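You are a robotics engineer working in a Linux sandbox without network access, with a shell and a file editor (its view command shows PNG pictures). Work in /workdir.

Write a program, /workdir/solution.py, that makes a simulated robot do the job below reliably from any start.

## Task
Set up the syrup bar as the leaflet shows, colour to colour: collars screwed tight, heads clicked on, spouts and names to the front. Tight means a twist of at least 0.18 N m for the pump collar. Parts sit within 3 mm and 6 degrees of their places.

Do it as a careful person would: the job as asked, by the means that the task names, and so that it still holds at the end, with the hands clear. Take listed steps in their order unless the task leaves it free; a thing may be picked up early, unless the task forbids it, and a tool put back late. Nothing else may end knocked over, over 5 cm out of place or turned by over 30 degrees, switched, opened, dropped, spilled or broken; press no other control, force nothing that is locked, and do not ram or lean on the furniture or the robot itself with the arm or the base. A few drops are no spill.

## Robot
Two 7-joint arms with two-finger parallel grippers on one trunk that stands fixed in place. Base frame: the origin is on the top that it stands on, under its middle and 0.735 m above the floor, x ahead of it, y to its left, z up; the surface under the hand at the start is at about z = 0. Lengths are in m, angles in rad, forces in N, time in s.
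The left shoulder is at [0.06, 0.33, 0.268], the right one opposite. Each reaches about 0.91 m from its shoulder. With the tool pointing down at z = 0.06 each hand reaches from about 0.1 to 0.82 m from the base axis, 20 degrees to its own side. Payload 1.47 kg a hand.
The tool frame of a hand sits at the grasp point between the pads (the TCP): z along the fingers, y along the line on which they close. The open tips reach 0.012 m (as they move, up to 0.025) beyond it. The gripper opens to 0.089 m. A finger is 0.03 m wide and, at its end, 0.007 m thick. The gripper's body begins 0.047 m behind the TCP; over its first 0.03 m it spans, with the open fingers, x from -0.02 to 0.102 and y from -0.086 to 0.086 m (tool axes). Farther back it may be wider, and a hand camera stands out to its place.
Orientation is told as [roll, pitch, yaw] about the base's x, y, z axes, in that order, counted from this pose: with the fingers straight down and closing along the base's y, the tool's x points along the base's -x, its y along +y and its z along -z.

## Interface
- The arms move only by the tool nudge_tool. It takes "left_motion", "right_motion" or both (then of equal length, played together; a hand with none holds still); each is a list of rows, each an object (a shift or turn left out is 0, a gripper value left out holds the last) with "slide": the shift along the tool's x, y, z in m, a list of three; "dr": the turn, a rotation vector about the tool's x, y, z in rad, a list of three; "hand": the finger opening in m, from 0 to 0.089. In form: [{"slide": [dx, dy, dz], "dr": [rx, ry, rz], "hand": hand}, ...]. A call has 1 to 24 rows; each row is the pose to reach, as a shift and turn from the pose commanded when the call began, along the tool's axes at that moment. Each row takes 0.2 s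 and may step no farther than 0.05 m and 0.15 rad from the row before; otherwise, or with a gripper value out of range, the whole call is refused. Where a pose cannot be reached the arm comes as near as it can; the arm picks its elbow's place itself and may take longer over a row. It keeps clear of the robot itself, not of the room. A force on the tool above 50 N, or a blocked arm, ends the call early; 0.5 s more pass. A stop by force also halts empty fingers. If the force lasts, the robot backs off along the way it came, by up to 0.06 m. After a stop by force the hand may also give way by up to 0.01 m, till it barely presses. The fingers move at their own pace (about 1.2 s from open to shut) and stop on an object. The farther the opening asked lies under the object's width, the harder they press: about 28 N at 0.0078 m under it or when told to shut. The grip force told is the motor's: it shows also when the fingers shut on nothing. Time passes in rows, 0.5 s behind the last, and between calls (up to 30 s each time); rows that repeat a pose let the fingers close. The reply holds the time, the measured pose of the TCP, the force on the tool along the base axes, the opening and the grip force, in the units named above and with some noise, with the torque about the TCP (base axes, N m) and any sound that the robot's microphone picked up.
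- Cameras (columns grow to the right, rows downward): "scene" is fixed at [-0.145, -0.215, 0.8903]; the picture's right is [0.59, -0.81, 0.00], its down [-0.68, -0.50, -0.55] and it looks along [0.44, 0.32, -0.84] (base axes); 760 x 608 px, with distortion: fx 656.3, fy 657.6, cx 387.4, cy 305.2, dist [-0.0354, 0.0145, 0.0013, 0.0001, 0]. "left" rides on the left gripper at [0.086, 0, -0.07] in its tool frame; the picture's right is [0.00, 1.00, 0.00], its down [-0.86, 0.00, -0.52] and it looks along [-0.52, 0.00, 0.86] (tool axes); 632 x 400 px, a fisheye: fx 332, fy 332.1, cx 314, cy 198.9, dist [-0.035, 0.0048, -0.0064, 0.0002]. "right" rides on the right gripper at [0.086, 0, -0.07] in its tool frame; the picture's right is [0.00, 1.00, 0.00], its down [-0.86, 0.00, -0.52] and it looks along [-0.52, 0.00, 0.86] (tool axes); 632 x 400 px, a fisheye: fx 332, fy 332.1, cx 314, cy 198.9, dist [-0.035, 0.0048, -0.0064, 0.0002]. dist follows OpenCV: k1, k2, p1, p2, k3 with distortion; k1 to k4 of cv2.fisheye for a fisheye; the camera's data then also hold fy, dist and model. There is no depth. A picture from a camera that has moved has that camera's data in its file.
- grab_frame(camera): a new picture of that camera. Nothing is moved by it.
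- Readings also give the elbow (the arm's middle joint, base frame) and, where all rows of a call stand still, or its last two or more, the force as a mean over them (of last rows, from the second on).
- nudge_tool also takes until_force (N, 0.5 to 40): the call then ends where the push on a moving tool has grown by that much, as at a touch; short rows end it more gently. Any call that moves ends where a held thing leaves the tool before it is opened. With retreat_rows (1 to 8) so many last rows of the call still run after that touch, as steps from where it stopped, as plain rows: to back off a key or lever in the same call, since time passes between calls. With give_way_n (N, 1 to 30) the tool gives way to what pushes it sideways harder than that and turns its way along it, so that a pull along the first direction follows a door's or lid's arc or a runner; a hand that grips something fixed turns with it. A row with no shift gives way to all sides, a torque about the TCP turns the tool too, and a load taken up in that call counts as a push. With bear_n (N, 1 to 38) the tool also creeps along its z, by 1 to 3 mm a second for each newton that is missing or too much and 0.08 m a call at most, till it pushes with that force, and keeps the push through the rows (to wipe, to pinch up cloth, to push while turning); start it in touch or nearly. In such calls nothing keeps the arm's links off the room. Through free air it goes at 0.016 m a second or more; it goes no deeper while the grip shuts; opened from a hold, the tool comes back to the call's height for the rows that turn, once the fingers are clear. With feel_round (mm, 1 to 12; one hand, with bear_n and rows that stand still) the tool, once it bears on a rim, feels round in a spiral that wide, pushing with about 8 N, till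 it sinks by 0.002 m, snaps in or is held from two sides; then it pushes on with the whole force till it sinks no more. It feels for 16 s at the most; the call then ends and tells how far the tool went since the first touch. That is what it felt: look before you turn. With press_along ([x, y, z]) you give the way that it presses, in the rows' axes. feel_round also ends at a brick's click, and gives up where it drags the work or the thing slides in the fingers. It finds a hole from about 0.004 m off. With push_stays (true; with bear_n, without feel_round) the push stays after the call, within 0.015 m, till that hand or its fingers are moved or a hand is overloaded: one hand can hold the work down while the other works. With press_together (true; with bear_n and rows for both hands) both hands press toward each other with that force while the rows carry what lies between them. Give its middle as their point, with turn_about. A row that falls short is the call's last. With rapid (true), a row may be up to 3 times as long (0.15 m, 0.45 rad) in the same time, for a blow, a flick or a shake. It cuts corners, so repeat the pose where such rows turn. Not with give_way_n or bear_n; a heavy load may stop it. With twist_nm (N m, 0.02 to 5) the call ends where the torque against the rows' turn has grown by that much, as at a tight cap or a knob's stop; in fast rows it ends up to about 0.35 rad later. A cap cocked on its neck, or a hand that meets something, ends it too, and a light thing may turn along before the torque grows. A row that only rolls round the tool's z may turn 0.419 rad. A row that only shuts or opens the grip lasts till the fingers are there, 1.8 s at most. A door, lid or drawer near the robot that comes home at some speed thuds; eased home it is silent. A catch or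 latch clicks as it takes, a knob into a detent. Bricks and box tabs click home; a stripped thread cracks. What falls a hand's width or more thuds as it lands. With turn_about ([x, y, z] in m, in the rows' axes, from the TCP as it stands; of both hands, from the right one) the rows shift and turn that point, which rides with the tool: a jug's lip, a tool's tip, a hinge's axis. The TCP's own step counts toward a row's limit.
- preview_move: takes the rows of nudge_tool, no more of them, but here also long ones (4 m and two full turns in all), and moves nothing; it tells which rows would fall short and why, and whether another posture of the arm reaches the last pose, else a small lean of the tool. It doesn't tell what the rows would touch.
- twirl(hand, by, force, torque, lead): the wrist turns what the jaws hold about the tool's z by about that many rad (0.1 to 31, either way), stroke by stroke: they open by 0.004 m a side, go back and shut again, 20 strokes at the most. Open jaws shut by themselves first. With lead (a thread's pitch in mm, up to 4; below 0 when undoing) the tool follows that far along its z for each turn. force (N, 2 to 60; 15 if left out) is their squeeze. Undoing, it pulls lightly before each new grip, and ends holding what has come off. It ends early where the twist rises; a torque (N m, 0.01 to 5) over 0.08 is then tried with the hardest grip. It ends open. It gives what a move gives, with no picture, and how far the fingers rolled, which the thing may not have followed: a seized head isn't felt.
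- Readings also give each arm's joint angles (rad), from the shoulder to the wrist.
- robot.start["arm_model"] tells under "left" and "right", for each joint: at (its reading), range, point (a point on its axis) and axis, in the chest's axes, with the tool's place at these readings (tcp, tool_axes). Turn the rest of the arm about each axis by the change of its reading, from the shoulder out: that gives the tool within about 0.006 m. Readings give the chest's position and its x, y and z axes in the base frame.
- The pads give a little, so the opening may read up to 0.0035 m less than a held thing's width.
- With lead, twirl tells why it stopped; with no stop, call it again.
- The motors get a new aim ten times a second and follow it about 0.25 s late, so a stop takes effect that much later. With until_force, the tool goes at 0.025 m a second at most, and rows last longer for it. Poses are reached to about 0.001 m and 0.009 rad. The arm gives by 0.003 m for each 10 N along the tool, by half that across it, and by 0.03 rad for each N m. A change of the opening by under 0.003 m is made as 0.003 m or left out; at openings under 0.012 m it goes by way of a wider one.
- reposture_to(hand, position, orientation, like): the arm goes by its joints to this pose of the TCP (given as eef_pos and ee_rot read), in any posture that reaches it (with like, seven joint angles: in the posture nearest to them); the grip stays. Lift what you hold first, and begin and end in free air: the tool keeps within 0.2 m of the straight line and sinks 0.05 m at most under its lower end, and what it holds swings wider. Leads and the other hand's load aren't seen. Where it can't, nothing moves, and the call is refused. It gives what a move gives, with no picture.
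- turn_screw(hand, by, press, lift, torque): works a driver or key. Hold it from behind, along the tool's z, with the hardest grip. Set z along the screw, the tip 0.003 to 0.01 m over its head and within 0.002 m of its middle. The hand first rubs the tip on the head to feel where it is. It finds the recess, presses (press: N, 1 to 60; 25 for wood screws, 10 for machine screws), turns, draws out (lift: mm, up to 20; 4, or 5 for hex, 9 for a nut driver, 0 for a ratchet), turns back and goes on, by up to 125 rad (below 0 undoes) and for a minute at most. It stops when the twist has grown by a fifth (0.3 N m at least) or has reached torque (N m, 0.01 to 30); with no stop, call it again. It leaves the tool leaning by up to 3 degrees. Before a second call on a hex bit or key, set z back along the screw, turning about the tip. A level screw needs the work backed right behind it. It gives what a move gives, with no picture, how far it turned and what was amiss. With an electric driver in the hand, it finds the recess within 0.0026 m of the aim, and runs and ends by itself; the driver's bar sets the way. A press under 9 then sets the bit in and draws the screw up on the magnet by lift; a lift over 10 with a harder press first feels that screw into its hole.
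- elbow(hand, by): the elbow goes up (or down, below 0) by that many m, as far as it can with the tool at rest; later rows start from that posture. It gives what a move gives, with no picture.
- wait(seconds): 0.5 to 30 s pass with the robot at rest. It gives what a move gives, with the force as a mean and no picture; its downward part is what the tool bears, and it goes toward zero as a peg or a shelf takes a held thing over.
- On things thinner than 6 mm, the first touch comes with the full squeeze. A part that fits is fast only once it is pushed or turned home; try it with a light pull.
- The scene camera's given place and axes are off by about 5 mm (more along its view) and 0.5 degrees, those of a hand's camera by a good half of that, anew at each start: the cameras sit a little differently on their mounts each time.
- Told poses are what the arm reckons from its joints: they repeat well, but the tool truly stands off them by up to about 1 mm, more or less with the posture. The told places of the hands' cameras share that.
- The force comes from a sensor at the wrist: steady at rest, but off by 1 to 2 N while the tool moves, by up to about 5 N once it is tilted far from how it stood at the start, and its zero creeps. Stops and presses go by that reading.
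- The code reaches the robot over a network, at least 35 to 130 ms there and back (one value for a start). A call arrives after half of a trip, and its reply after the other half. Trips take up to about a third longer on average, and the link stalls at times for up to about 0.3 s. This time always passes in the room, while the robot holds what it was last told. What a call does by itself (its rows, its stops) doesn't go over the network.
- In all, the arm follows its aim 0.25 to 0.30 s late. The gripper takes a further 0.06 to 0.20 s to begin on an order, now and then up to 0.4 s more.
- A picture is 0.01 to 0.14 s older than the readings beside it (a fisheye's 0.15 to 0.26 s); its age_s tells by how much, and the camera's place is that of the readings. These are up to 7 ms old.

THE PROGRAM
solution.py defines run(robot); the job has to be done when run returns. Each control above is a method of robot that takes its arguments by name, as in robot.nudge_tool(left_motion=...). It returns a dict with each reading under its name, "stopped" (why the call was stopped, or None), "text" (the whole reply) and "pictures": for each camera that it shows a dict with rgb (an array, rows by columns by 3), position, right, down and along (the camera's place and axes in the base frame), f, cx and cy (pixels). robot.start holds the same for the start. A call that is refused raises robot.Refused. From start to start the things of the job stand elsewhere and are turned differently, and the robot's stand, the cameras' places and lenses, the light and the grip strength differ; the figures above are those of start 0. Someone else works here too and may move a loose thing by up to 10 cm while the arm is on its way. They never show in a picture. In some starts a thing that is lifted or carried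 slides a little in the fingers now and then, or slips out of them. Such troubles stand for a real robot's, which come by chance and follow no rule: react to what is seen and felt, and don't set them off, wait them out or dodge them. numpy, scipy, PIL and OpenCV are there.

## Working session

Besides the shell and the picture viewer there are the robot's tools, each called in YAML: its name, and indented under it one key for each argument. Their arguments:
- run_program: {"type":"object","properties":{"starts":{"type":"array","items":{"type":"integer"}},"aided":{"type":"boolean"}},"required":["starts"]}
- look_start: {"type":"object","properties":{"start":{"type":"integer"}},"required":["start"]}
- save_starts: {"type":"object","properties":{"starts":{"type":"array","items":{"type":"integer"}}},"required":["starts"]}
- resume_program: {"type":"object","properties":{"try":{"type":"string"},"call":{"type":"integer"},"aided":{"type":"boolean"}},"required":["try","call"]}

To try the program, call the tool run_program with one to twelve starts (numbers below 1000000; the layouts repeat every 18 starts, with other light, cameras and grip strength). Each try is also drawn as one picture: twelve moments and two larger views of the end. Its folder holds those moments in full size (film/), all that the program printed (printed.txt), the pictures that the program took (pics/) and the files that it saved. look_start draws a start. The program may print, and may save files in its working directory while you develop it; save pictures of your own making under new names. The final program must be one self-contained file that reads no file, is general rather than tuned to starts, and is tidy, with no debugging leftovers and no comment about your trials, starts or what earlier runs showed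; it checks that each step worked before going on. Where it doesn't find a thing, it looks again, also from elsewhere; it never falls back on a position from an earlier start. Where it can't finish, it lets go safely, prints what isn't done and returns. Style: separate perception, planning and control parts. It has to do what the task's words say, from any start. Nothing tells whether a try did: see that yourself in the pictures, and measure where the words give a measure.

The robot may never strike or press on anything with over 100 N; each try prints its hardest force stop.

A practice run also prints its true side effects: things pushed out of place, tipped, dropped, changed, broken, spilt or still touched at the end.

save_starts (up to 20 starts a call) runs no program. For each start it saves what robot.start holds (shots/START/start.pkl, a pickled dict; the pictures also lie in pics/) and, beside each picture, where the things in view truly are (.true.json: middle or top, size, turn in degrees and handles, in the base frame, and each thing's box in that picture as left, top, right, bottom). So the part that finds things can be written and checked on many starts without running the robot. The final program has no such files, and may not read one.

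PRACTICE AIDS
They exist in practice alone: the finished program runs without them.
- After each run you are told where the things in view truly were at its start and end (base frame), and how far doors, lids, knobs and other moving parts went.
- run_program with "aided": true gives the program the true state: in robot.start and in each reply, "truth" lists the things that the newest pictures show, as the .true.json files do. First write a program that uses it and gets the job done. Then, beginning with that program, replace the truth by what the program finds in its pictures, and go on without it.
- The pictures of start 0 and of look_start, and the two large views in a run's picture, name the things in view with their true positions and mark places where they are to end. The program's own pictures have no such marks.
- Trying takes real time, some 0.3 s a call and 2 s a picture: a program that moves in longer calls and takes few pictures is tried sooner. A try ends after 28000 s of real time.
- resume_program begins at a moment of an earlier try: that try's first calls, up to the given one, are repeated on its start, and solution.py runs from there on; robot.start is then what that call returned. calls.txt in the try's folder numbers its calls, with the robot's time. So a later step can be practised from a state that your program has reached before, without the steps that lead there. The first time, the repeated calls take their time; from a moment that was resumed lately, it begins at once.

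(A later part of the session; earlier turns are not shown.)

View /workdir/v/a.png

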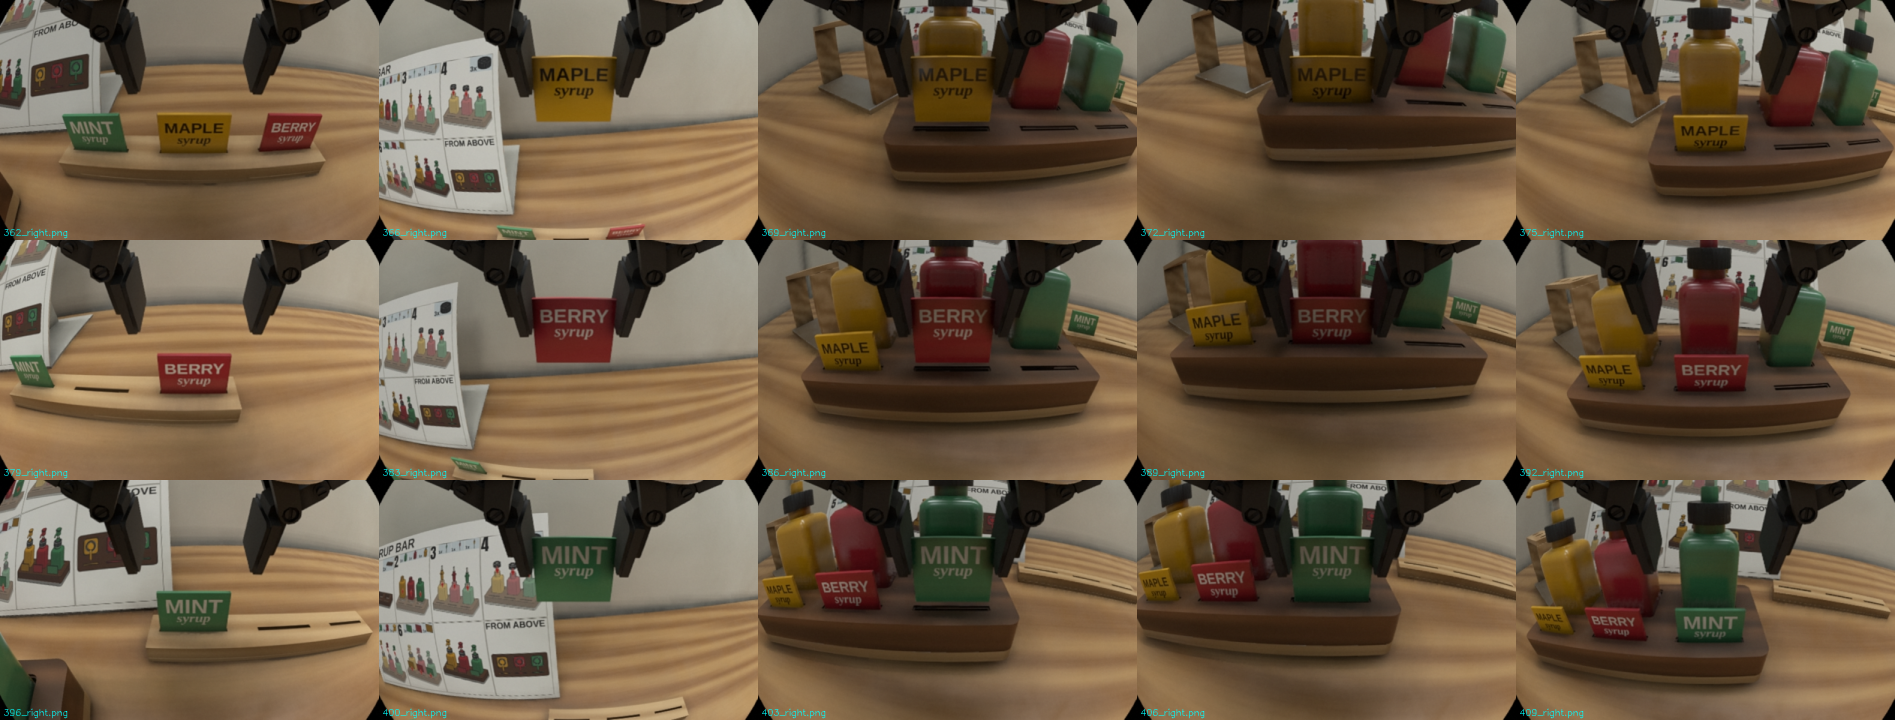

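```bash
cd /workdir && ls && cat base.py kin.py spheres.py cam.py truth.py mont.py
```

```text
base.py
cam.py
k0.py
kin.py
mont.py
ov.py
pics
runs
shots
solution.py
spheres.py
start0
t1.py
t2.py
t3.py
t4.py
t5.py
t6.py
t7.py
t8.py
t9.py
truth.py
v
import numpy as np, cv2, pickle, time
from scipy.spatial.transform import Rotation as Rot
R0=np.diag([-1.,1.,-1.])
def Rof(rpy): return Rot.from_euler('xyz',rpy).as_matrix()@R0
def rpy_of(R): return Rot.from_matrix(R@R0).as_euler('xyz')
def wrap(a,p=2*np.pi): return (a+p/2)%p-p/2
class Bot:
    def __init__(s,robot):
        s.r=robot; s.last=robot.start; s.cmd={}; s.n={}; s.truth={}
        s.upd(robot.start)
        for h in('left','right'): s.sync(h)
    def upd(s,r):
        ts=r.get('truth') or []
        if any(t['name']=='pump collar' for t in ts): s.collars=[t for t in ts if t['name']=='pump collar']
        for t in ts: s.truth[t['name']]=t
    def sync(s,h): s.cmd[h]=s.pose(h); s.n[h]=1
    def pose(s,h): return np.array(s.last[h+'_eef_pos'],float),Rof(s.last[h+'_ee_rot'])
    def call(s,name,**k):
        r=getattr(s.r,name)(**k)
        if 'left_eef_pos' in r: s.last=r
        s.upd(r)
        return r
    def extra(s):
        return {k:v for k,v in s.last.items() if not(k.startswith(('left_','right_','chest')) or k in('text','truth','pictures','time','stopped') or 'joints allow' in k) or k in ('left_mean forceX',) or k.startswith(('left hand','right hand'))}
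    def show(s,h,tag=''):
        l=s.last
        print(tag,'t',l['time'],'p',l[h+'_eef_pos'],'r',l[h+'_ee_rot'],'F',l[h+'_wrist_force'],'T',l[h+'_ft_torque'],'gap',l[h+'_finger_gap'],l[h+'_grip_force'],'stop',(l['stopped'] or '')[:70],{k:v for k,v in s.extra().items() if not k.startswith('stopped in')})
    def move(s,h,p=None,R=None,gap=None,step=0.04,rstep=0.14,hold=0,**k):
        p0,Ra=s.cmd[h]
        p=p0 if p is None else np.array(p,float)
        R=Ra if R is None else (Rof(R) if np.ndim(R)==1 else R)
        d=Ra.T@(p-p0); w=Rot.from_matrix(Ra.T@R).as_rotvec()
        n=int(max(1,np.ceil(np.linalg.norm(d)/step),np.ceil(np.linalg.norm(w)/rstep)))
        m=min(n,24-hold)
        rows=[dict(slide=(d*i/n).tolist(),dr=(w*i/n).tolist()) for i in range(1,m+1)]
        if gap is not None:
            for r in rows: r['hand']=gap
        rows+= [rows[-1]]*hold
        r=s.call('nudge_tool',**{h+'_motion':rows},**k)
        pc,Rc=p0+Ra@d*m/n,Ra@Rot.from_rotvec(w*m/n).as_matrix()
        q,Q=s.pose(h); e=Rot.from_matrix(Q@Rc.T).as_rotvec()
        if r['stopped'] or 'bear_n' in k or 'give_way_n' in k or np.linalg.norm(q-pc)>.004 or np.linalg.norm(e)>.03:
            if not r['stopped'] and not k: s.show(h,'SHORT')
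            s.sync(h); return r
        if np.linalg.norm(r[h+'_wrist_force'])<4:
            s.n[h]+=1; g=1/s.n[h]; pc=pc+g*(q-pc); Rc=Rot.from_rotvec(g*e).as_matrix()@Rc
        s.cmd[h]=pc,Rc
        if m<n: return s.move(h,p,R,gap,step,rstep,hold,**k)
        return r
    def dz(s,h,d,**k): return s.move(h,s.cmd[h][0]+[0,0,d],**k)
    def toz(s,h,z,**k): return s.move(h,[*s.cmd[h][0][:2],z],**k)
    def grip(s,h,gap):
        return s.call('nudge_tool',**{h+'_motion':[dict(hand=gap)]})
    def pic(s,c):
        r=s.call('grab_frame',camera=c); return r['pictures'][c]
    def T(s,n):
        t=s.truth[n]; return np.array(t['centre']),np.radians(t['yaw'])
    def spot(s,i,y=0.017):
        c,a=s.T('syrup caddy'); x=(i-1)*.08
        return c[:2]+x*np.array([np.cos(a),np.sin(a)])+y*np.array([-np.sin(a),np.cos(a)])
COL=['yellow','red','green']
def best_yaw(h,p,ys,pref=0):
    return min(ys,key=lambda y:abs(planar(h,p,y)[6]-pref))
def rep(b,h,p,yaw):
    q=planar(h,p,yaw)
    b.call('reposture_to',hand=h,position=[float(x) for x in p],orientation=[0,0,float(wrap(yaw))],like=q.tolist())
    b.cmd[h]=np.array(p,float),Rof([0,0,yaw]); b.n[h]=5
    if b.last['stopped'] or b.extra(): b.show(h,'REP')
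def tr(b,n):
    t=b.truth[n]; print('   ',n,t['centre'],t['yaw'],t['tilt'],t['foot_top_z'])
import numpy as np
def rz(a):
    a=np.asarray(a,float); c,s,o=np.cos(a),np.sin(a),np.zeros_like(a)
    return np.stack([c,-s,o,s,c,o,o,o,o+1],-1).reshape(a.shape+(3,3))
def ry(a):
    a=np.asarray(a,float); c,s,o=np.cos(a),np.sin(a),np.zeros_like(a)
    return np.stack([c,o,s,o,o+1,o,-s,o,c],-1).reshape(a.shape+(3,3))
STEP=np.array([[0,0,0],[0,0,0],[0,0,.293],[.0525,0,0],[-.0775,0,.3425],[0,0,0],[-.076,0,.097],[0,0,.1498]])
SH={'left':np.array([.06,.33,.268]),'right':np.array([.06,-.33,.268])}
SG={'left':-1,'right':1}
FLIP=np.diag([-1.,-1,1])
def frames(h,q):
    q=np.asarray(q,float); R=np.broadcast_to(np.eye(3),q.shape[:-1]+(3,3)); p=np.broadcast_to(SH[h],q.shape[:-1]+(3,)); out=[(p,R)]
    for i in range(7):
        p=p+R@STEP[i]; R=R@(ry(q[...,i]) if i%2 else rz(SG[h]*q[...,i])); out.append((p,R))
    out.append((p+R@STEP[7],R@FLIP)); return out
def planar(h,p,yaw):
    d=np.array(p)-SH[h]; az=np.arctan2(d[1],d[0]); r=np.hypot(d[0],d[1])-.076; z=d[2]+.1498+.097
    a,b=np.hypot(.293,.0525),np.hypot(.3425,.0775); D=np.hypot(r,z); al,be=np.arctan2(.0525,.293),np.arctan2(-.0775,.3425)
    u=np.arctan2(r,z)-np.arccos((a*a+D*D-b*b)/(2*a*D)); f=np.arctan2(r,z)+np.arccos((b*b+D*D-a*a)/(2*b*D))
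    q2=u-al; q4=f-be-q2; q6=np.pi-q2-q4; q7=(az+np.pi-yaw+np.pi)%(2*np.pi)-np.pi
    return np.array([SG[h]*az,q2,0,q4,0,q6,SG[h]*q7])
def ik(h,p,R,q3=0.):
    from scipy.spatial.transform import Rotation as Rot
    y=R[:,1]; q=planar(h,np.array(p)-R[:,2]*.247+[0,0,-.247],np.arctan2(-y[0],y[1])); q[2]=q3
    for it in range(30):
        F=frames(h,q); e=np.r_[p-F[8][0],Rot.from_matrix(R@F[8][1].T).as_rotvec()]
        A=[F[i+1][1][:,1] if i%2 else SG[h]*F[i+1][1][:,2] for i in range(7)]
        J=np.array([np.r_[np.cross(A[i],F[8][0]-F[i+1][0]),A[i]] for i in range(7)]).T; J[:,2]=0
        dq=J.T@np.linalg.solve(J@J.T+1e-5*np.eye(6),e); q=q+dq/max(1,np.abs(dq).max()/.4)
    q[6]=(q[6]+np.pi)%(2*np.pi)-np.pi
    return q
def repR(b,h,p,R,q3=0.):
    q=ik(h,np.array(p,float),R,q3); print('like',q.round(2))
    b.call('reposture_to',hand=h,position=[float(x) for x in p],orientation=rpy_of(R).tolist(),like=q.tolist())
    b.cmd[h]=np.array(p,float),R; b.n[h]=5
    if b.last['stopped'] or b.extra(): b.show(h,'REP')
BALLS=[(0,0,0,-.245,.06),(0,0,0,-.19,.055),(0,0,0,-.14,.052),
(1,0,0,-.09,.05),(1,0,0,-.04,.05),(1,0,0,0,.052),(1,0,.035,0,.052),
(2,0,.08,0,.056),(2,0,.08,.06,.048),(2,0,.06,.115,.052),(2,0,0,.125,.052),(2,0,0,.17,.05),
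(3,0,0,-.07,.05),(3,.005,0,-.02,.05),(3,.0525,.005,0,.05),(3,.0525,-.04,0,.048),
(4,0,-.085,0,.052),(4,-.03,-.085,.045,.045),(4,-.06,-.075,.085,.048),(4,-.0775,0,.10,.05),(4,-.0775,-.03,.09,.05),(4,-.0775,0,.16,.048),
(5,0,0,-.14,.046),(5,0,-.04,-.11,.03),(5,0,-.075,-.075,.028),(5,0,-.075,0,.04),(5,0,-.075,-.04,.03),
(6,0,-.025,0,.042),(6,0,.015,0,.046),(6,-.076,0,-.015,.046),(6,-.076,0,.035,.044),(6,-.076,0,.075,.042),
(8,0,0,-.14,.04),(8,0,.018,-.095,.04),(8,0,-.018,-.095,.04),(8,.086,0,-.07,.022),(8,.055,0,-.095,.015)]
MAST=[(0,0,.025,.05),(.04,0,.075,.035),(-.05,0,.075,.035)]+[(-.22*t,0,.09+.6*t,.025) for t in np.arange(0,1.01,.2)]+[(-.13,y,.75,.045) for y in (-.035,.035)]
import numpy as np, cv2, json
def load(f):
    f=f.replace('.png','')
    c=json.load(open(f+'.json'))
    for k in ('position','right','down','along','dist'): c[k]=np.array(c[k],float)
    c['rgb']=cv2.imread(f+'.png')[...,::-1].copy(); return c
def proj(c,P):
    P=np.asarray(P,float); d=P-c['position']
    x,y,z=d@c['right'],d@c['down'],d@c['along']; k=c['dist']
    if c['model']=='fisheye':
        r=np.hypot(x,y)+1e-12; t=np.arctan2(r,z); t2=t*t
        s=t*(1+t2*(k[0]+t2*(k[1]+t2*(k[2]+t2*k[3]))))/r
        u,v=x*s,y*s
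    else:
        x,y=x/z,y/z; r2=x*x+y*y; s=1+r2*(k[0]+r2*(k[1]+r2*k[4]))
        u=x*s+2*k[2]*x*y+k[3]*(r2+2*x*x); v=y*s+k[2]*(r2+2*y*y)+2*k[3]*x*y
    return np.stack([c['cx']+c['f']*u,c['cy']+c['fy']*v],-1)
def rect(c,o,ex,ey,w,h,res):
    a=(np.arange(int(w/res))+.5)*res-w/2; b=(np.arange(int(h/res))+.5)*res-h/2
    P=np.array(o)+a[None,:,None]*np.array(ex)-b[:,None,None]*np.array(ey)
    uv=proj(c,P).astype(np.float32)
    return cv2.remap(c['rgb'],uv[...,0],uv[...,1],cv2.INTER_CUBIC)
def grid(im,w,h,res,step=0.01,g=1.0):
    im=np.clip(255*(im[...,::-1]/255.)**g,0,255).astype(np.uint8).copy(); o=im.copy()
    for i in range(-40,41):
        x=int(round((i*step+w/2)/res)); y=int(round((h/2-i*step)/res))
        cv2.line(o,(x,0),(x,im.shape[0]),(255,255,0),1); cv2.line(o,(0,y),(im.shape[1],y),(255,255,0),1)
    im=cv2.addWeighted(im,.8,o,.2,0)
    for i in range(-40,41):
        x=int(round((i*step+w/2)/res)); y=int(round((h/2-i*step)/res))
        cv2.putText(im,str(int(round(i*step*1000))),(x-8,12),0,0.35,(255,255,255)); cv2.putText(im,str(int(round(i*step*1000))),(2,y+3),0,0.35,(255,255,255))
    return im
import json,glob
def truth(s):
    out=[]
    for c in ('scene','left','right'):
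        for t in json.load(open(f'shots/{s}/pics/000_{c}.true.json'))['things']:
            if not any(o['name']==t['name'] and o['centre']==t['centre'] for o in out): out.append(t)
    return out
if __name__=='__main__':
    import pickle
    for s in range(18):
        T=truth(s); d=pickle.load(open(f'shots/{s}/start.pkl','rb'))
        print(s,'L',d['left_eef_pos'],'R',d['right_eef_pos'],'sh',d['arm_model']['left']['point'][0],d['chest position'],len(T))
        print('   ','; '.join('%s %.0f,%.0f,%d'%(t['name'].replace('syrup ','').replace('pump head','head').replace('name ','').replace('pump collar','col').replace('yellow ','Y').replace('green ','G').replace('red ','R'),t['centre'][0]*1000,t['centre'][1]*1000,t['yaw']) for t in sorted(T,key=lambda t:t['name'].split()[-1])))
import cv2,numpy as np,sys
def mont(fs,out,cols=3,flip=True,scale=1):
    ims=[]
    for f in fs:
        i=cv2.imread(f) if isinstance(f,str) else f
        if flip and i.shape[0]==400: i=i[::-1,::-1].copy()
        if isinstance(f,str): cv2.putText(i,f.split('/')[-1],(5,i.shape[0]-8),0,0.5,(255,255,0),1)
        ims.append(i)
    h,w=ims[0].shape[:2]
    ims=[cv2.resize(i,(int(w*scale),int(h*scale)),interpolation=cv2.INTER_AREA if scale<1 else cv2.INTER_CUBIC) for i in ims]
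    while len(ims)%cols: ims.append(ims[0]*0)
    cv2.imwrite(out,np.vstack([np.hstack(ims[i:i+cols]) for i in range(0,len(ims),cols)]))
if __name__=='__main__': mont(sys.argv[3:],'v/a.png',int(sys.argv[1]),True,float(sys.argv[2]))
```

```bash
cd /workdir && cat ov.py; cat t7.py t8.py t9.py; python3 truth.py 0 | head -40; cat shots/0/pics/000_scene.json; ls shots/0/pics; ls runs
```

```text
from kin import *
from cam import *
import pickle,sys
from mont import mont
exec(open('spheres.py').read())
def draw(c,ql,qr,gap=.089):
    im=c['rgb'][...,::-1].copy(); im=cv2.resize(im,None,fx=1.25,fy=1.25,interpolation=cv2.INTER_CUBIC)
    cols=[(0,0,255),(0,160,0),(255,0,0),(0,140,255),(255,0,255),(160,160,0),(0,0,120),(0,0,0),(255,255,0)]
    S=[]
    for h,q in (('left',ql),('right',qr)):
        F=frames(h,q)
        for l,x,y,z,r in BALLS: S.append((l,F[l][0]+F[l][1]@[x,y*SG[h],z],r))
    S+=[(0,np.array(m[:3]),m[3]) for m in MAST]
    for l,P,r in S:
        v=P-c['position']; 
        if v@c['along']<.1: continue
        v/=np.linalg.norm(v); a=np.cross(v,[0,1,0]);a/=np.linalg.norm(a);b=np.cross(v,a);t=np.linspace(0,6.283,30)[:,None]
        uv=proj(c,P+r*(a*np.cos(t)+b*np.sin(t)))*1.25
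        if np.abs(uv).max()<1500: cv2.polylines(im,[uv.astype(np.int32)],True,cols[l],1,cv2.LINE_AA)
    return im
def start(s):
    d=pickle.load(open(f'shots/{s}/start.pkl','rb')); return draw(d['pictures']['scene'],d['left_joint angles'],d['right_joint angles'])
if __name__=='__main__':
    L=pickle.load(open('runs/006_start1/log.pkl','rb'))
    mont([draw(*L[i]) for i in (1,4,8)]+[start(15),start(0),start(13)],'v/a.png',2,False)
def run(robot):
    b=Bot(robot); h='right'; b.pic('scene')
    cy=b.T('syrup caddy')[1]
    for i,c in enumerate(COL):
        if i==0: continue
        q=b.T(c+' syrup pump')[0]; s=[*q[:2],.26]; y=np.arctan2(s[1]+.33,s[0]-.06)+np.pi
        b.toz(h,.26,gap=.048); rep(b,h,s,y); b.toz(h,.155,step=.01)
        r=b.call('twirl',hand=h,by=20,force=20,torque=0.25,lead=3); b.show(h,'twirl'); b.sync(h); print(b.last['right_joint angles'])
        if i==2:
            b.grip(h,0); b.call('wait',seconds=.5); b.show(h,'g')
            for k in range(14):
                b.call('nudge_tool',right_motion=[dict(dr=[0,0,.01]),dict(dr=[0,0,.02])]+[dict(dr=[0,0,.02])]*2); b.show(h,'turn')
                if b.last['right_ft_torque'][2]>.45: break
            b.sync(h); b.grip(h,.05)
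        b.toz(h,.26); b.pic(h);print([(t['centre'],t['yaw']) for t in b.collars])
    for i,c in enumerate(COL):
        p,a=b.T(c+' pump head'); sp=a-np.pi/2; p=p[:2]-.016*np.array([np.cos(sp),np.sin(sp)])
        flip=np.pi if i!=1 else 0
        y=sp+np.pi+flip
        b.toz(h,.28,gap=.045); rep(b,h,[*p,.28],y); b.toz(h,.06); b.toz(h,.028,step=.01,until_force=6); b.grip(h,0.0); b.show(h,'grip')
        b.toz(h,.28); b.pic(h); tr(b,c+' pump head')
        q=b.T(c+' syrup pump')[0]; s=[*q[:2],.28]
        rep(b,h,s,cy+np.pi/2+flip); b.toz(h,.218); b.pic(h)
        b.toz(h,.17,step=.005,until_force=3); b.show(h,'down'); b.pic(h); tr(b,c+' pump head')
        for k in range(12):
            b.dz(h,-.002,hold=2); b.show(h,'push')
            if b.last['right_wrist_force'][2]>33: break
        b.pic(h); tr(b,c+' pump head'); tr(b,c+' syrup pump')
        b.sync(h); b.dz(h,.008); b.show(h,'back')
        b.grip(h,.045); b.toz(h,.26); b.pic(h); tr(b,c+' pump head')
    b.toz(h,.33);rep(b,h,[.3,-.3,.35],2.); b.pic('scene')
def txt(r): return [l for l in r['text'].split('\n') if not l.startswith(('left_','right_','chest','time')) and 'joints allow' not in l]
def run(robot):
    b=Bot(robot); h='right'; b.pic('scene')
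    cy=b.T('syrup caddy')[1]
    for i,c in enumerate(COL):
        q=b.T(c+' syrup pump')[0]; s=[*q[:2],.27]
        b.toz(h,.28,gap=0); rep(b,h,s,cy-np.pi/2); b.toz(h,.235)
        b.toz(h,.2,step=.005,until_force=3); b.show(h,'touch')
        if i==0:
            for k in range(14):
                r=b.call('nudge_tool',right_motion=[dict(slide=[0,0,.003])]*3); print(r['right_eef_pos'],r['right_wrist_force'],txt(r))
                if r['right_wrist_force'][2]>42: break
        else:
            for f in (15,25,32,38):
                r=b.call('nudge_tool',right_motion=[dict(slide=[0,0,0])]*8,bear_n=f); print(f,r['time'],r['right_eef_pos'],r['right_wrist_force'],txt(r))
        b.pic(h); tr(b,c+' pump head'); tr(b,c+' syrup pump')
        r=b.call('nudge_tool',right_motion=[dict(slide=[0,0,-.01*k]) for k in range(1,9)]); b.sync(h); b.show(h,'up')
        b.pic(h); tr(b,c+' pump head'); tr(b,c+' syrup pump')
    b.toz(h,.33);rep(b,h,[.3,-.3,.35],2.); b.pic('scene')
def txt(r): return [l for l in r['text'].split('\n') if not l.startswith(('left_','right_','chest','time','stops so')) and 'joints allow' not in l]
def run(robot):
    b=Bot(robot); h='right'; b.pic('scene')
    cy=b.T('syrup caddy')[1]
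    for i,c in enumerate(COL):
        p,a=b.T(c+' name card'); R=Rof([0,-.45,a+np.pi/2]); g=np.array([*p[:2],.042])-R[:,2]*.0145
        b.toz(h,.28,gap=.066); repR(b,h,[*g[:2],.26],R); b.toz(h,g[2]+.04); b.pic(h); b.toz(h,g[2],step=.01,until_force=5); b.show(h,'at'); b.grip(h,[0,.049,.0505][i]); b.show(h,'grip')
        b.toz(h,.28); b.show(h,'up'); b.pic(h); print(b.truth[c+' name card'])
        R=Rof([0,-.45,cy+np.pi/2]); g=np.array([*b.spot(i,-.038),.04+.037])-R[:,2]*.0145
        repR(b,h,[*g[:2],.28],R); b.toz(h,g[2]+.006); b.show(h,'hover'); b.pic(h); b.pic('scene'); tr(b,c+' name card')
        b.toz(h,g[2]-.035,step=.005,until_force=3); b.show(h,'down'); print(g); b.pic(h); tr(b,c+' name card')
        b.grip(h,.066); b.dz(h,.04); b.pic(h); tr(b,c+' name card')
    b.toz(h,.33);rep(b,h,[.3,-.3,.35],2.); b.pic('scene')
0 L [0.4261, 0.1809, 0.2978] R [0.3503, -0.1753, 0.3314] sh [0.06, 0.33, 0.0] [-0.0001, 0.0001, 0.268] 16
    Ybottle 182,338,73; Rbottle 255,513,59; Gbottle 320,335,160; caddy 276,207,170; Ycard 436,-86,-86; Rcard 441,-166,-86; Gcard 431,-6,-86; col 238,72,-92; col 173,-76,101; col 205,-183,-81; Yhead 338,-161,-68; Rhead 354,66,37; Ghead 314,-33,-76; Ypump 493,362,-88; Rpump 489,486,-88; Gpump 491,424,-88
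1 L [0.3885, 0.0427, 0.3083] R [0.359, -0.2921, 0.3343] sh [0.06, 0.33, 0.0] [-0.0, -0.0, 0.268] 16
    Ybottle 203,105,69; Rbottle 303,540,-64; Gbottle 174,267,-148; caddy 326,101,-90; Ycard 448,-200,-88; Rcard 451,-280,-88; Gcard 445,-120,-88; col 136,-44,57; col 127,-144,-92; col 145,-246,-105; Yhead 238,-156,-43; Rhead 215,-86,-115; Ghead 362,-191,-81; Ypump 436,286,-93; Rpump 442,409,-93; Gpump 439,347,-93
2 L [0.3816, 0.0867, 0.2914] R [0.4049, -0.3435, 0.2641] sh [0.06, 0.33, 0.0] [0.0, 0.0, 0.2679] 16
    Ybottle 155,143,3; Rbottle 273,535,-171; Gbottle 142,18,-22; caddy 338,53,-177; Ycard 465,-197,-91; Rcard 463,-277,-91; Gcard 467,-117,-91; col 169,-54,-76; col 239,-87,-91; col 164,-158,-84; Yhead 345,-265,36; Rhead 315,-61,-85; Ghead 316,-183,-82; Ypump 293,206,-57; Rpump 225,310,-57; Gpump 259,258,-57
3 L [0.4492, 0.1111, 0.2725] R [0.3903, -0.2484, 0.3308] sh [0.06, 0.33, 0.0] [0.0001, 0.0001, 0.2679] 16
    Ybottle 196,308,-9; Rbottle 278,513,-34; Gbottle 211,151,81; caddy 417,164,-82; Ycard 423,-155,-96; Rcard 415,-234,-96; Gcard 432,-75,-96; col 243,16,-16; col 170,-27,99; col 160,-149,-104; Yhead 280,-96,-21; Rhead 331,-29,-108; Ghead 351,-103,-82; Ypump 401,359,-110; Rpump 444,476,-110; Gpump 423,418,-110
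4 L [0.4202, 0.1933, 0.2934] R [0.4331, -0.1631, 0.2764] sh [0.06, 0.33, 0.0] [-0.0, 0.0001, 0.268] 16
    Ybottle 422,602,156; Rbottle 619,404,-95; Gbottle 189,397,-146; caddy 285,177,-132; Ycard 447,-113,-105; Rcard 427,-190,-105; Gcard 467,-35,-105; col 244,-21,81; col 163,-42,33; col 180,-113,-60; Yhead 301,-204,-92; Rhead 315,-35,-98; Ghead 348,-120,-60; Ypump 409,351,-88; Rpump 404,475,-88; Gpump 406,413,-88
5 L [0.4608, 0.0431, 0.2307] R [0.3513, -0.3012, 0.3529] sh [0.06, 0.33, 0.0] [0.0, 0.0, 0.268] 16
    Ybottle 266,473,-173; Rbottle 383,509,25; Gbottle 163,-51,-8; caddy 262,148,169; Ycard 474,-219,-111; Rcard 445,-293,-111; Gcard 503,-144,-111; col 312,-97,-99; col 172,-143,-40; col 170,-221,-125; Yhead 284,-236,-80; Rhead 382,-11,177; Ghead 292,-165,-94; Ypump 401,292,-64; Rpump 348,404,-64; Gpump 375,348,-64
6 L [0.4324, 0.164, 0.2536] R [0.3432, -0.1883, 0.3433] sh [0.06, 0.33, 0.0] [0.0001, -0.0, 0.2679] 16
    Ybottle 214,212,-67; Rbottle 370,649,130; Gbottle 230,94,8; caddy 386,177,-86; Ycard 440,-103,-97; Rcard 430,-182,-97; Gcard 450,-23,-97; col 214,19,-99; col 216,-62,-76; col 271,-181,88; Yhead 256,-125,-86; Rhead 354,-7,-86; Ghead 299,-70,-80; Ypump 469,396,-99; Rpump 489,519,-99; Gpump 479,457,-99
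7 L [0.3673, 0.1382, 0.3073] R [0.3605, -0.1531, 0.3398] sh [0.06, 0.33, 0.0] [0.0, -0.0001, 0.2678] 16
    Ybottle 68,465,132; Rbottle 277,338,-45; Gbottle 348,609,-79; caddy 232,178,-172; Ycard 395,-65,-91; Rcard 395,-145,-91; Gcard 396,15,-91; col 213,52,-113; col 205,-44,-80; col 133,-44,-79; Yhead 178,-181,-89; Rhead 307,13,-107; Ghead 317,-125,-108; Ypump 403,315,-94; Rpump 412,439,-94; Gpump 408,377,-94
8 L [0.3619, 0.1497, 0.3151] R [0.3736, -0.1185, 0.3133] sh [0.06, 0.33, 0.0] [-0.0001, 0.0, 0.2679] 16
    Ybottle 143,459,160; Rbottle 225,263,141; Gbottle 548,451,142; caddy 259,145,9; Ycard 395,-41,-79; Rcard 410,-120,-79; Gcard 380,37,-79; col 162,24,-63; col 116,-62,-56; col 192,-97,91; Yhead 284,-142,-119; Rhead 310,-10,-65; Ghead 305,-70,-98; Ypump 345,434,-83; Rpump 330,557,-83; Gpump 338,495,-83
9 L [0.4599, 0.0525, 0.231] R [0.3874, -0.2526, 0.3114] sh [0.06, 0.33, 0.0] [-0.0, -0.0001, 0.268] 16
    Ybottle 397,5,-120; Rbottle 348,92,30; Gbottle 296,557,-105; caddy 167,83,105; Ycard 443,-165,-93; Rcard 439,-245,-93; Gcard 447,-85,-93; col 304,-18,-103; col 182,-160,-97; col 193,-261,167; Yhead 285,-232,-102; Rhead 225,-88,-88; Ghead 310,-82,-99; Ypump 451,224,-89; Rpump 448,348,-89; Gpump 449,286,-89
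10 L [0.3667, 0.2829, 0.3232] R [0.4535, -0.0895, 0.2787] sh [0.06, 0.33, 0.0] [-0.0001, -0.0002, 0.268] 16
    Ybottle 162,457,-175; Rbottle 172,629,-72; Gbottle 434,134,50; caddy 328,317,180; Ycard 467,-92,-89; Rcard 469,-172,-89; Gcard 466,-12,-89; col 162,162,-55; col 236,54,-92; col 181,-48,-70; Yhead 272,-61,12; Rhead 348,81,-79; Ghead 346,16,-77; Ypump 349,431,-99; Rpump 368,553,-99; Gpump 359,492,-99
11 L [0.3638, 0.145, 0.3458] R [0.368, -0.1343, 0.3452] sh [0.06, 0.33, 0.0] [0.0001, -0.0001, 0.2679] 16
    Ybottle 205,355,58; Rbottle 462,459,98; Gbottle 149,543,-122; caddy 294,169,172; Ycard 437,-81,-77; Rcard 454,-159,-77; Gcard 419,-3,-77; col 256,31,63; col 140,-56,-124; col 229,-199,-80; Yhead 337,-213,-54; Rhead 270,-51,-133; Ghead 354,-83,-113; Ypump 375,333,-83; Rpump 361,456,-83; Gpump 368,394,-83
12 L [0.4502, 0.1076, 0.285] R [0.4184, -0.2793, 0.3155] sh [0.06, 0.33, 0.0] [-0.0, -0.0001, 0.2681] 16
    Ybottle 138,88,-113; Rbottle 111,198,-52; Gbottle 227,312,49; caddy 322,123,-79; Ycard 389,-143,-93; Rcard 385,-223,-93; Gcard 394,-64,-93; col 192,-32,-109; col 84,-64,-84; col 73,-131,-52; Yhead 184,-118,-90; Rhead 265,-79,-42; Ghead 261,-177,-111; Ypump 341,360,-101; Rpump 364,482,-101; Gpump 352,421,-101
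13 L [0.4609, 0.0416, 0.231] R [0.4201, -0.31, 0.2693] sh [0.06, 0.33, 0.0] [-0.0, -0.0, 0.268] 16
    Ybottle 173,236,159; Rbottle 558,338,87; Gbottle 370,178,133; caddy 320,38,9; Ycard 419,-199,-91; Rcard 417,-279,-91; Gcard 421,-119,-91; col 123,13,-95; col 183,-165,-128; col 201,-293,-131; Yhead 348,-262,-106; Rhead 352,-99,-94; Ghead 239,-96,-65; Ypump 401,267,-110; Rpump 443,384,-110; Gpump 422,325,-110
14 L [0.4816, 0.114, 0.2763] R [0.3909, -0.2478, 0.2952] sh [0.06, 0.33, 0.0] [-0.0002, 0.0001, 0.268] 16
    Ybottle 223,363,-1; Rbottle 119,173,-153; Gbottle 271,586,128; caddy 313,180,126; Ycard 421,-127,-87; Rcard 425,-207,-87; Gcard 418,-47,-87; col 118,90,-101; col 203,-91,-75; col 271,-208,-118; Yhead 348,-164,127; Rhead 181,-12,-170; Ghead 276,-59,-67; Ypump 368,392,-85; Rpump 357,515,-85; Gpump 362,454,-85
15 L [0.4084, 0.2177, 0.3014] R [0.3847, -0.0744, 0.3265] sh [0.06, 0.33, 0.0] [-0.0001, 0.0, 0.2679] 16
    Ybottle 263,367,-1; Rbottle 200,541,-102; Gbottle 412,627,28; caddy 319,216,-18; Ycard 448,-33,-78; Rcard 464,-111,-78; Gcard 432,45,-78; col 224,26,-77; col 116,32,-86; col 160,-110,-59; Yhead 263,-49,-67; Rhead 324,68,-94; Ghead 356,-55,-109; Ypump 353,416,-90; Rpump 352,540,-90; Gpump 352,478,-90
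16 L [0.3633, 0.1461, 0.3189] R [0.4183, -0.2583, 0.2577] sh [0.06, 0.33, 0.0] [0.0001, -0.0002, 0.2681] 16
    Ybottle 318,468,-37; Rbottle 233,477,-43; Gbottle 205,201,-159; caddy 347,163,-88; Ycard 428,-124,-103; Rcard 410,-202,-103; Gcard 445,-46,-103; col 163,14,-69; col 170,-52,-10; col 214,-192,-121; Yhead 293,-159,-75; Rhead 331,-31,-115; Ghead 235,-73,-119; Ypump 429,349,-120; Rpump 491,456,-120; Gpump 460,402,-120
17 L [0.4237, 0.1859, 0.2527] R [0.4408, -0.1413, 0.2827] sh [0.06, 0.33, 0.0] [-0.0001, -0.0001, 0.268] 16
    Ybottle 156,506,29; Rbottle 564,444,-3; Gbottle 397,316,96; caddy 313,190,173; Ycard 435,-99,-85; Rcard 443,-179,-85; Gcard 428,-20,-85; col 222,46,155; col 133,25,173; col 183,-74,-73; Yhead 277,-29,-111; Rhead 414,61,-107; Ghead 300,36,-103; Ypump 386,464,-86; Rpump 377,588,-86; Gpump 382,526,-86
{"position": [-0.145, -0.215, 0.8903], "right": [0.5909, -0.8067, 0.0], "down": [-0.6762, -0.4953, -0.5454], "along": [0.44, 0.3223, -0.8382], "f": 656.3, "cx": 387.4, "cy": 305.2, "fy": 657.6, "dist": [-0.0354, 0.0145, 0.0013, 0.0001, 0], "model": "radial", "age_s": 0.105}000_left.json
000_left.png
000_left.true.json
000_right.json
000_right.png
000_right.true.json
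000_scene.json
000_scene.png
000_scene.true.json
002_start0
003_start3
004_start3
005_start3
006_start1
007_start16
008_start16
009_start16
010_start16
011_start16
```

```bash
cd /workdir && python3 mont.py 3 0.8 shots/{0,1,2,3,4,5}/pics/000_scene.png && cp v/a.png v/s0.png && python3 mont.py 3 0.8 shots/{6,7,8,9,10,11}/pics/000_scene.png && cp v/a.png v/s1.png && python3 mont.py 3 0.8 shots/{12,13,14,15,16,17}/pics/000_scene.png && cp v/a.png v/s2.png; cat shots/0/pics/000_scene.true.json | head -c 1500; python3 -c "
import cv2,scipy,numpy,sys;print(cv2.__version__,scipy.__version__,numpy.__version__,sys.version)"
```

```text
{"time_s": 0.0, "things": [{"name": "syrup caddy", "centre": [0.276, 0.207, 0.02], "size": [0.256, 0.114, 0.04], "yaw": 170.0, "tilt": 0, "foot_top_z": [0.0, 0.04], "box": [252, 232, 419, 377]}, {"name": "yellow syrup bottle", "centre": [0.182, 0.338, 0.061], "size": [0.05, 0.05, 0.122], "yaw": 73.0, "tilt": 0, "foot_top_z": [0.0, 0.122], "box": [207, 254, 259, 324]}, {"name": "yellow syrup pump", "centre": [0.493, 0.362, 0.088], "size": [0.026, 0.026, 0.152], "yaw": -88.0, "tilt": 0, "foot_top_z": [0.012, 0.164], "box": [337, 115, 352, 183]}, {"name": "yellow name card", "centre": [0.436, -0.086, 0.028], "size": [0.052, 0.003, 0.046], "yaw": -86.0, "tilt": 0, "foot_top_z": [0.005, 0.051], "box": [534, 307, 571, 337]}, {"name": "red syrup bottle", "centre": [0.255, 0.513, 0.061], "size": [0.05, 0.05, 0.122], "yaw": 59.0, "tilt": 0, "foot_top_z": [0.0, 0.122], "box": [165, 174, 213, 242]}, {"name": "red syrup pump", "centre": [0.489, 0.486, 0.088], "size": [0.026, 0.026, 0.152], "yaw": -88.0, "tilt": 0, "foot_top_z": [0.012, 0.164], "box": [280, 87, 297, 156]}, {"name": "red name card", "centre": [0.441, -0.166, 0.028], "size": [0.052, 0.003, 0.046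], "yaw": -86.0, "tilt": 0, "foot_top_z": [0.005, 0.051], "box": [582, 332, 621, 362]}, {"name": "green syrup bottle", "centre": [0.32, 0.335, 0.061], "size": [0.05, 0.05, 0.122], "yaw": 160.0, "tilt": 0, "foot_top_z": [0.0, 0.122], "box": [271, 199, 315, 268]}, {"name": "green syrup pump", "centre": [0.491, 0.424, 0.088], "size": [04.12.0 1.16.1 2.3.5 3.13.15 (main, Aug  5 2026, 12:25:43) [GCC 15.3.0]
```

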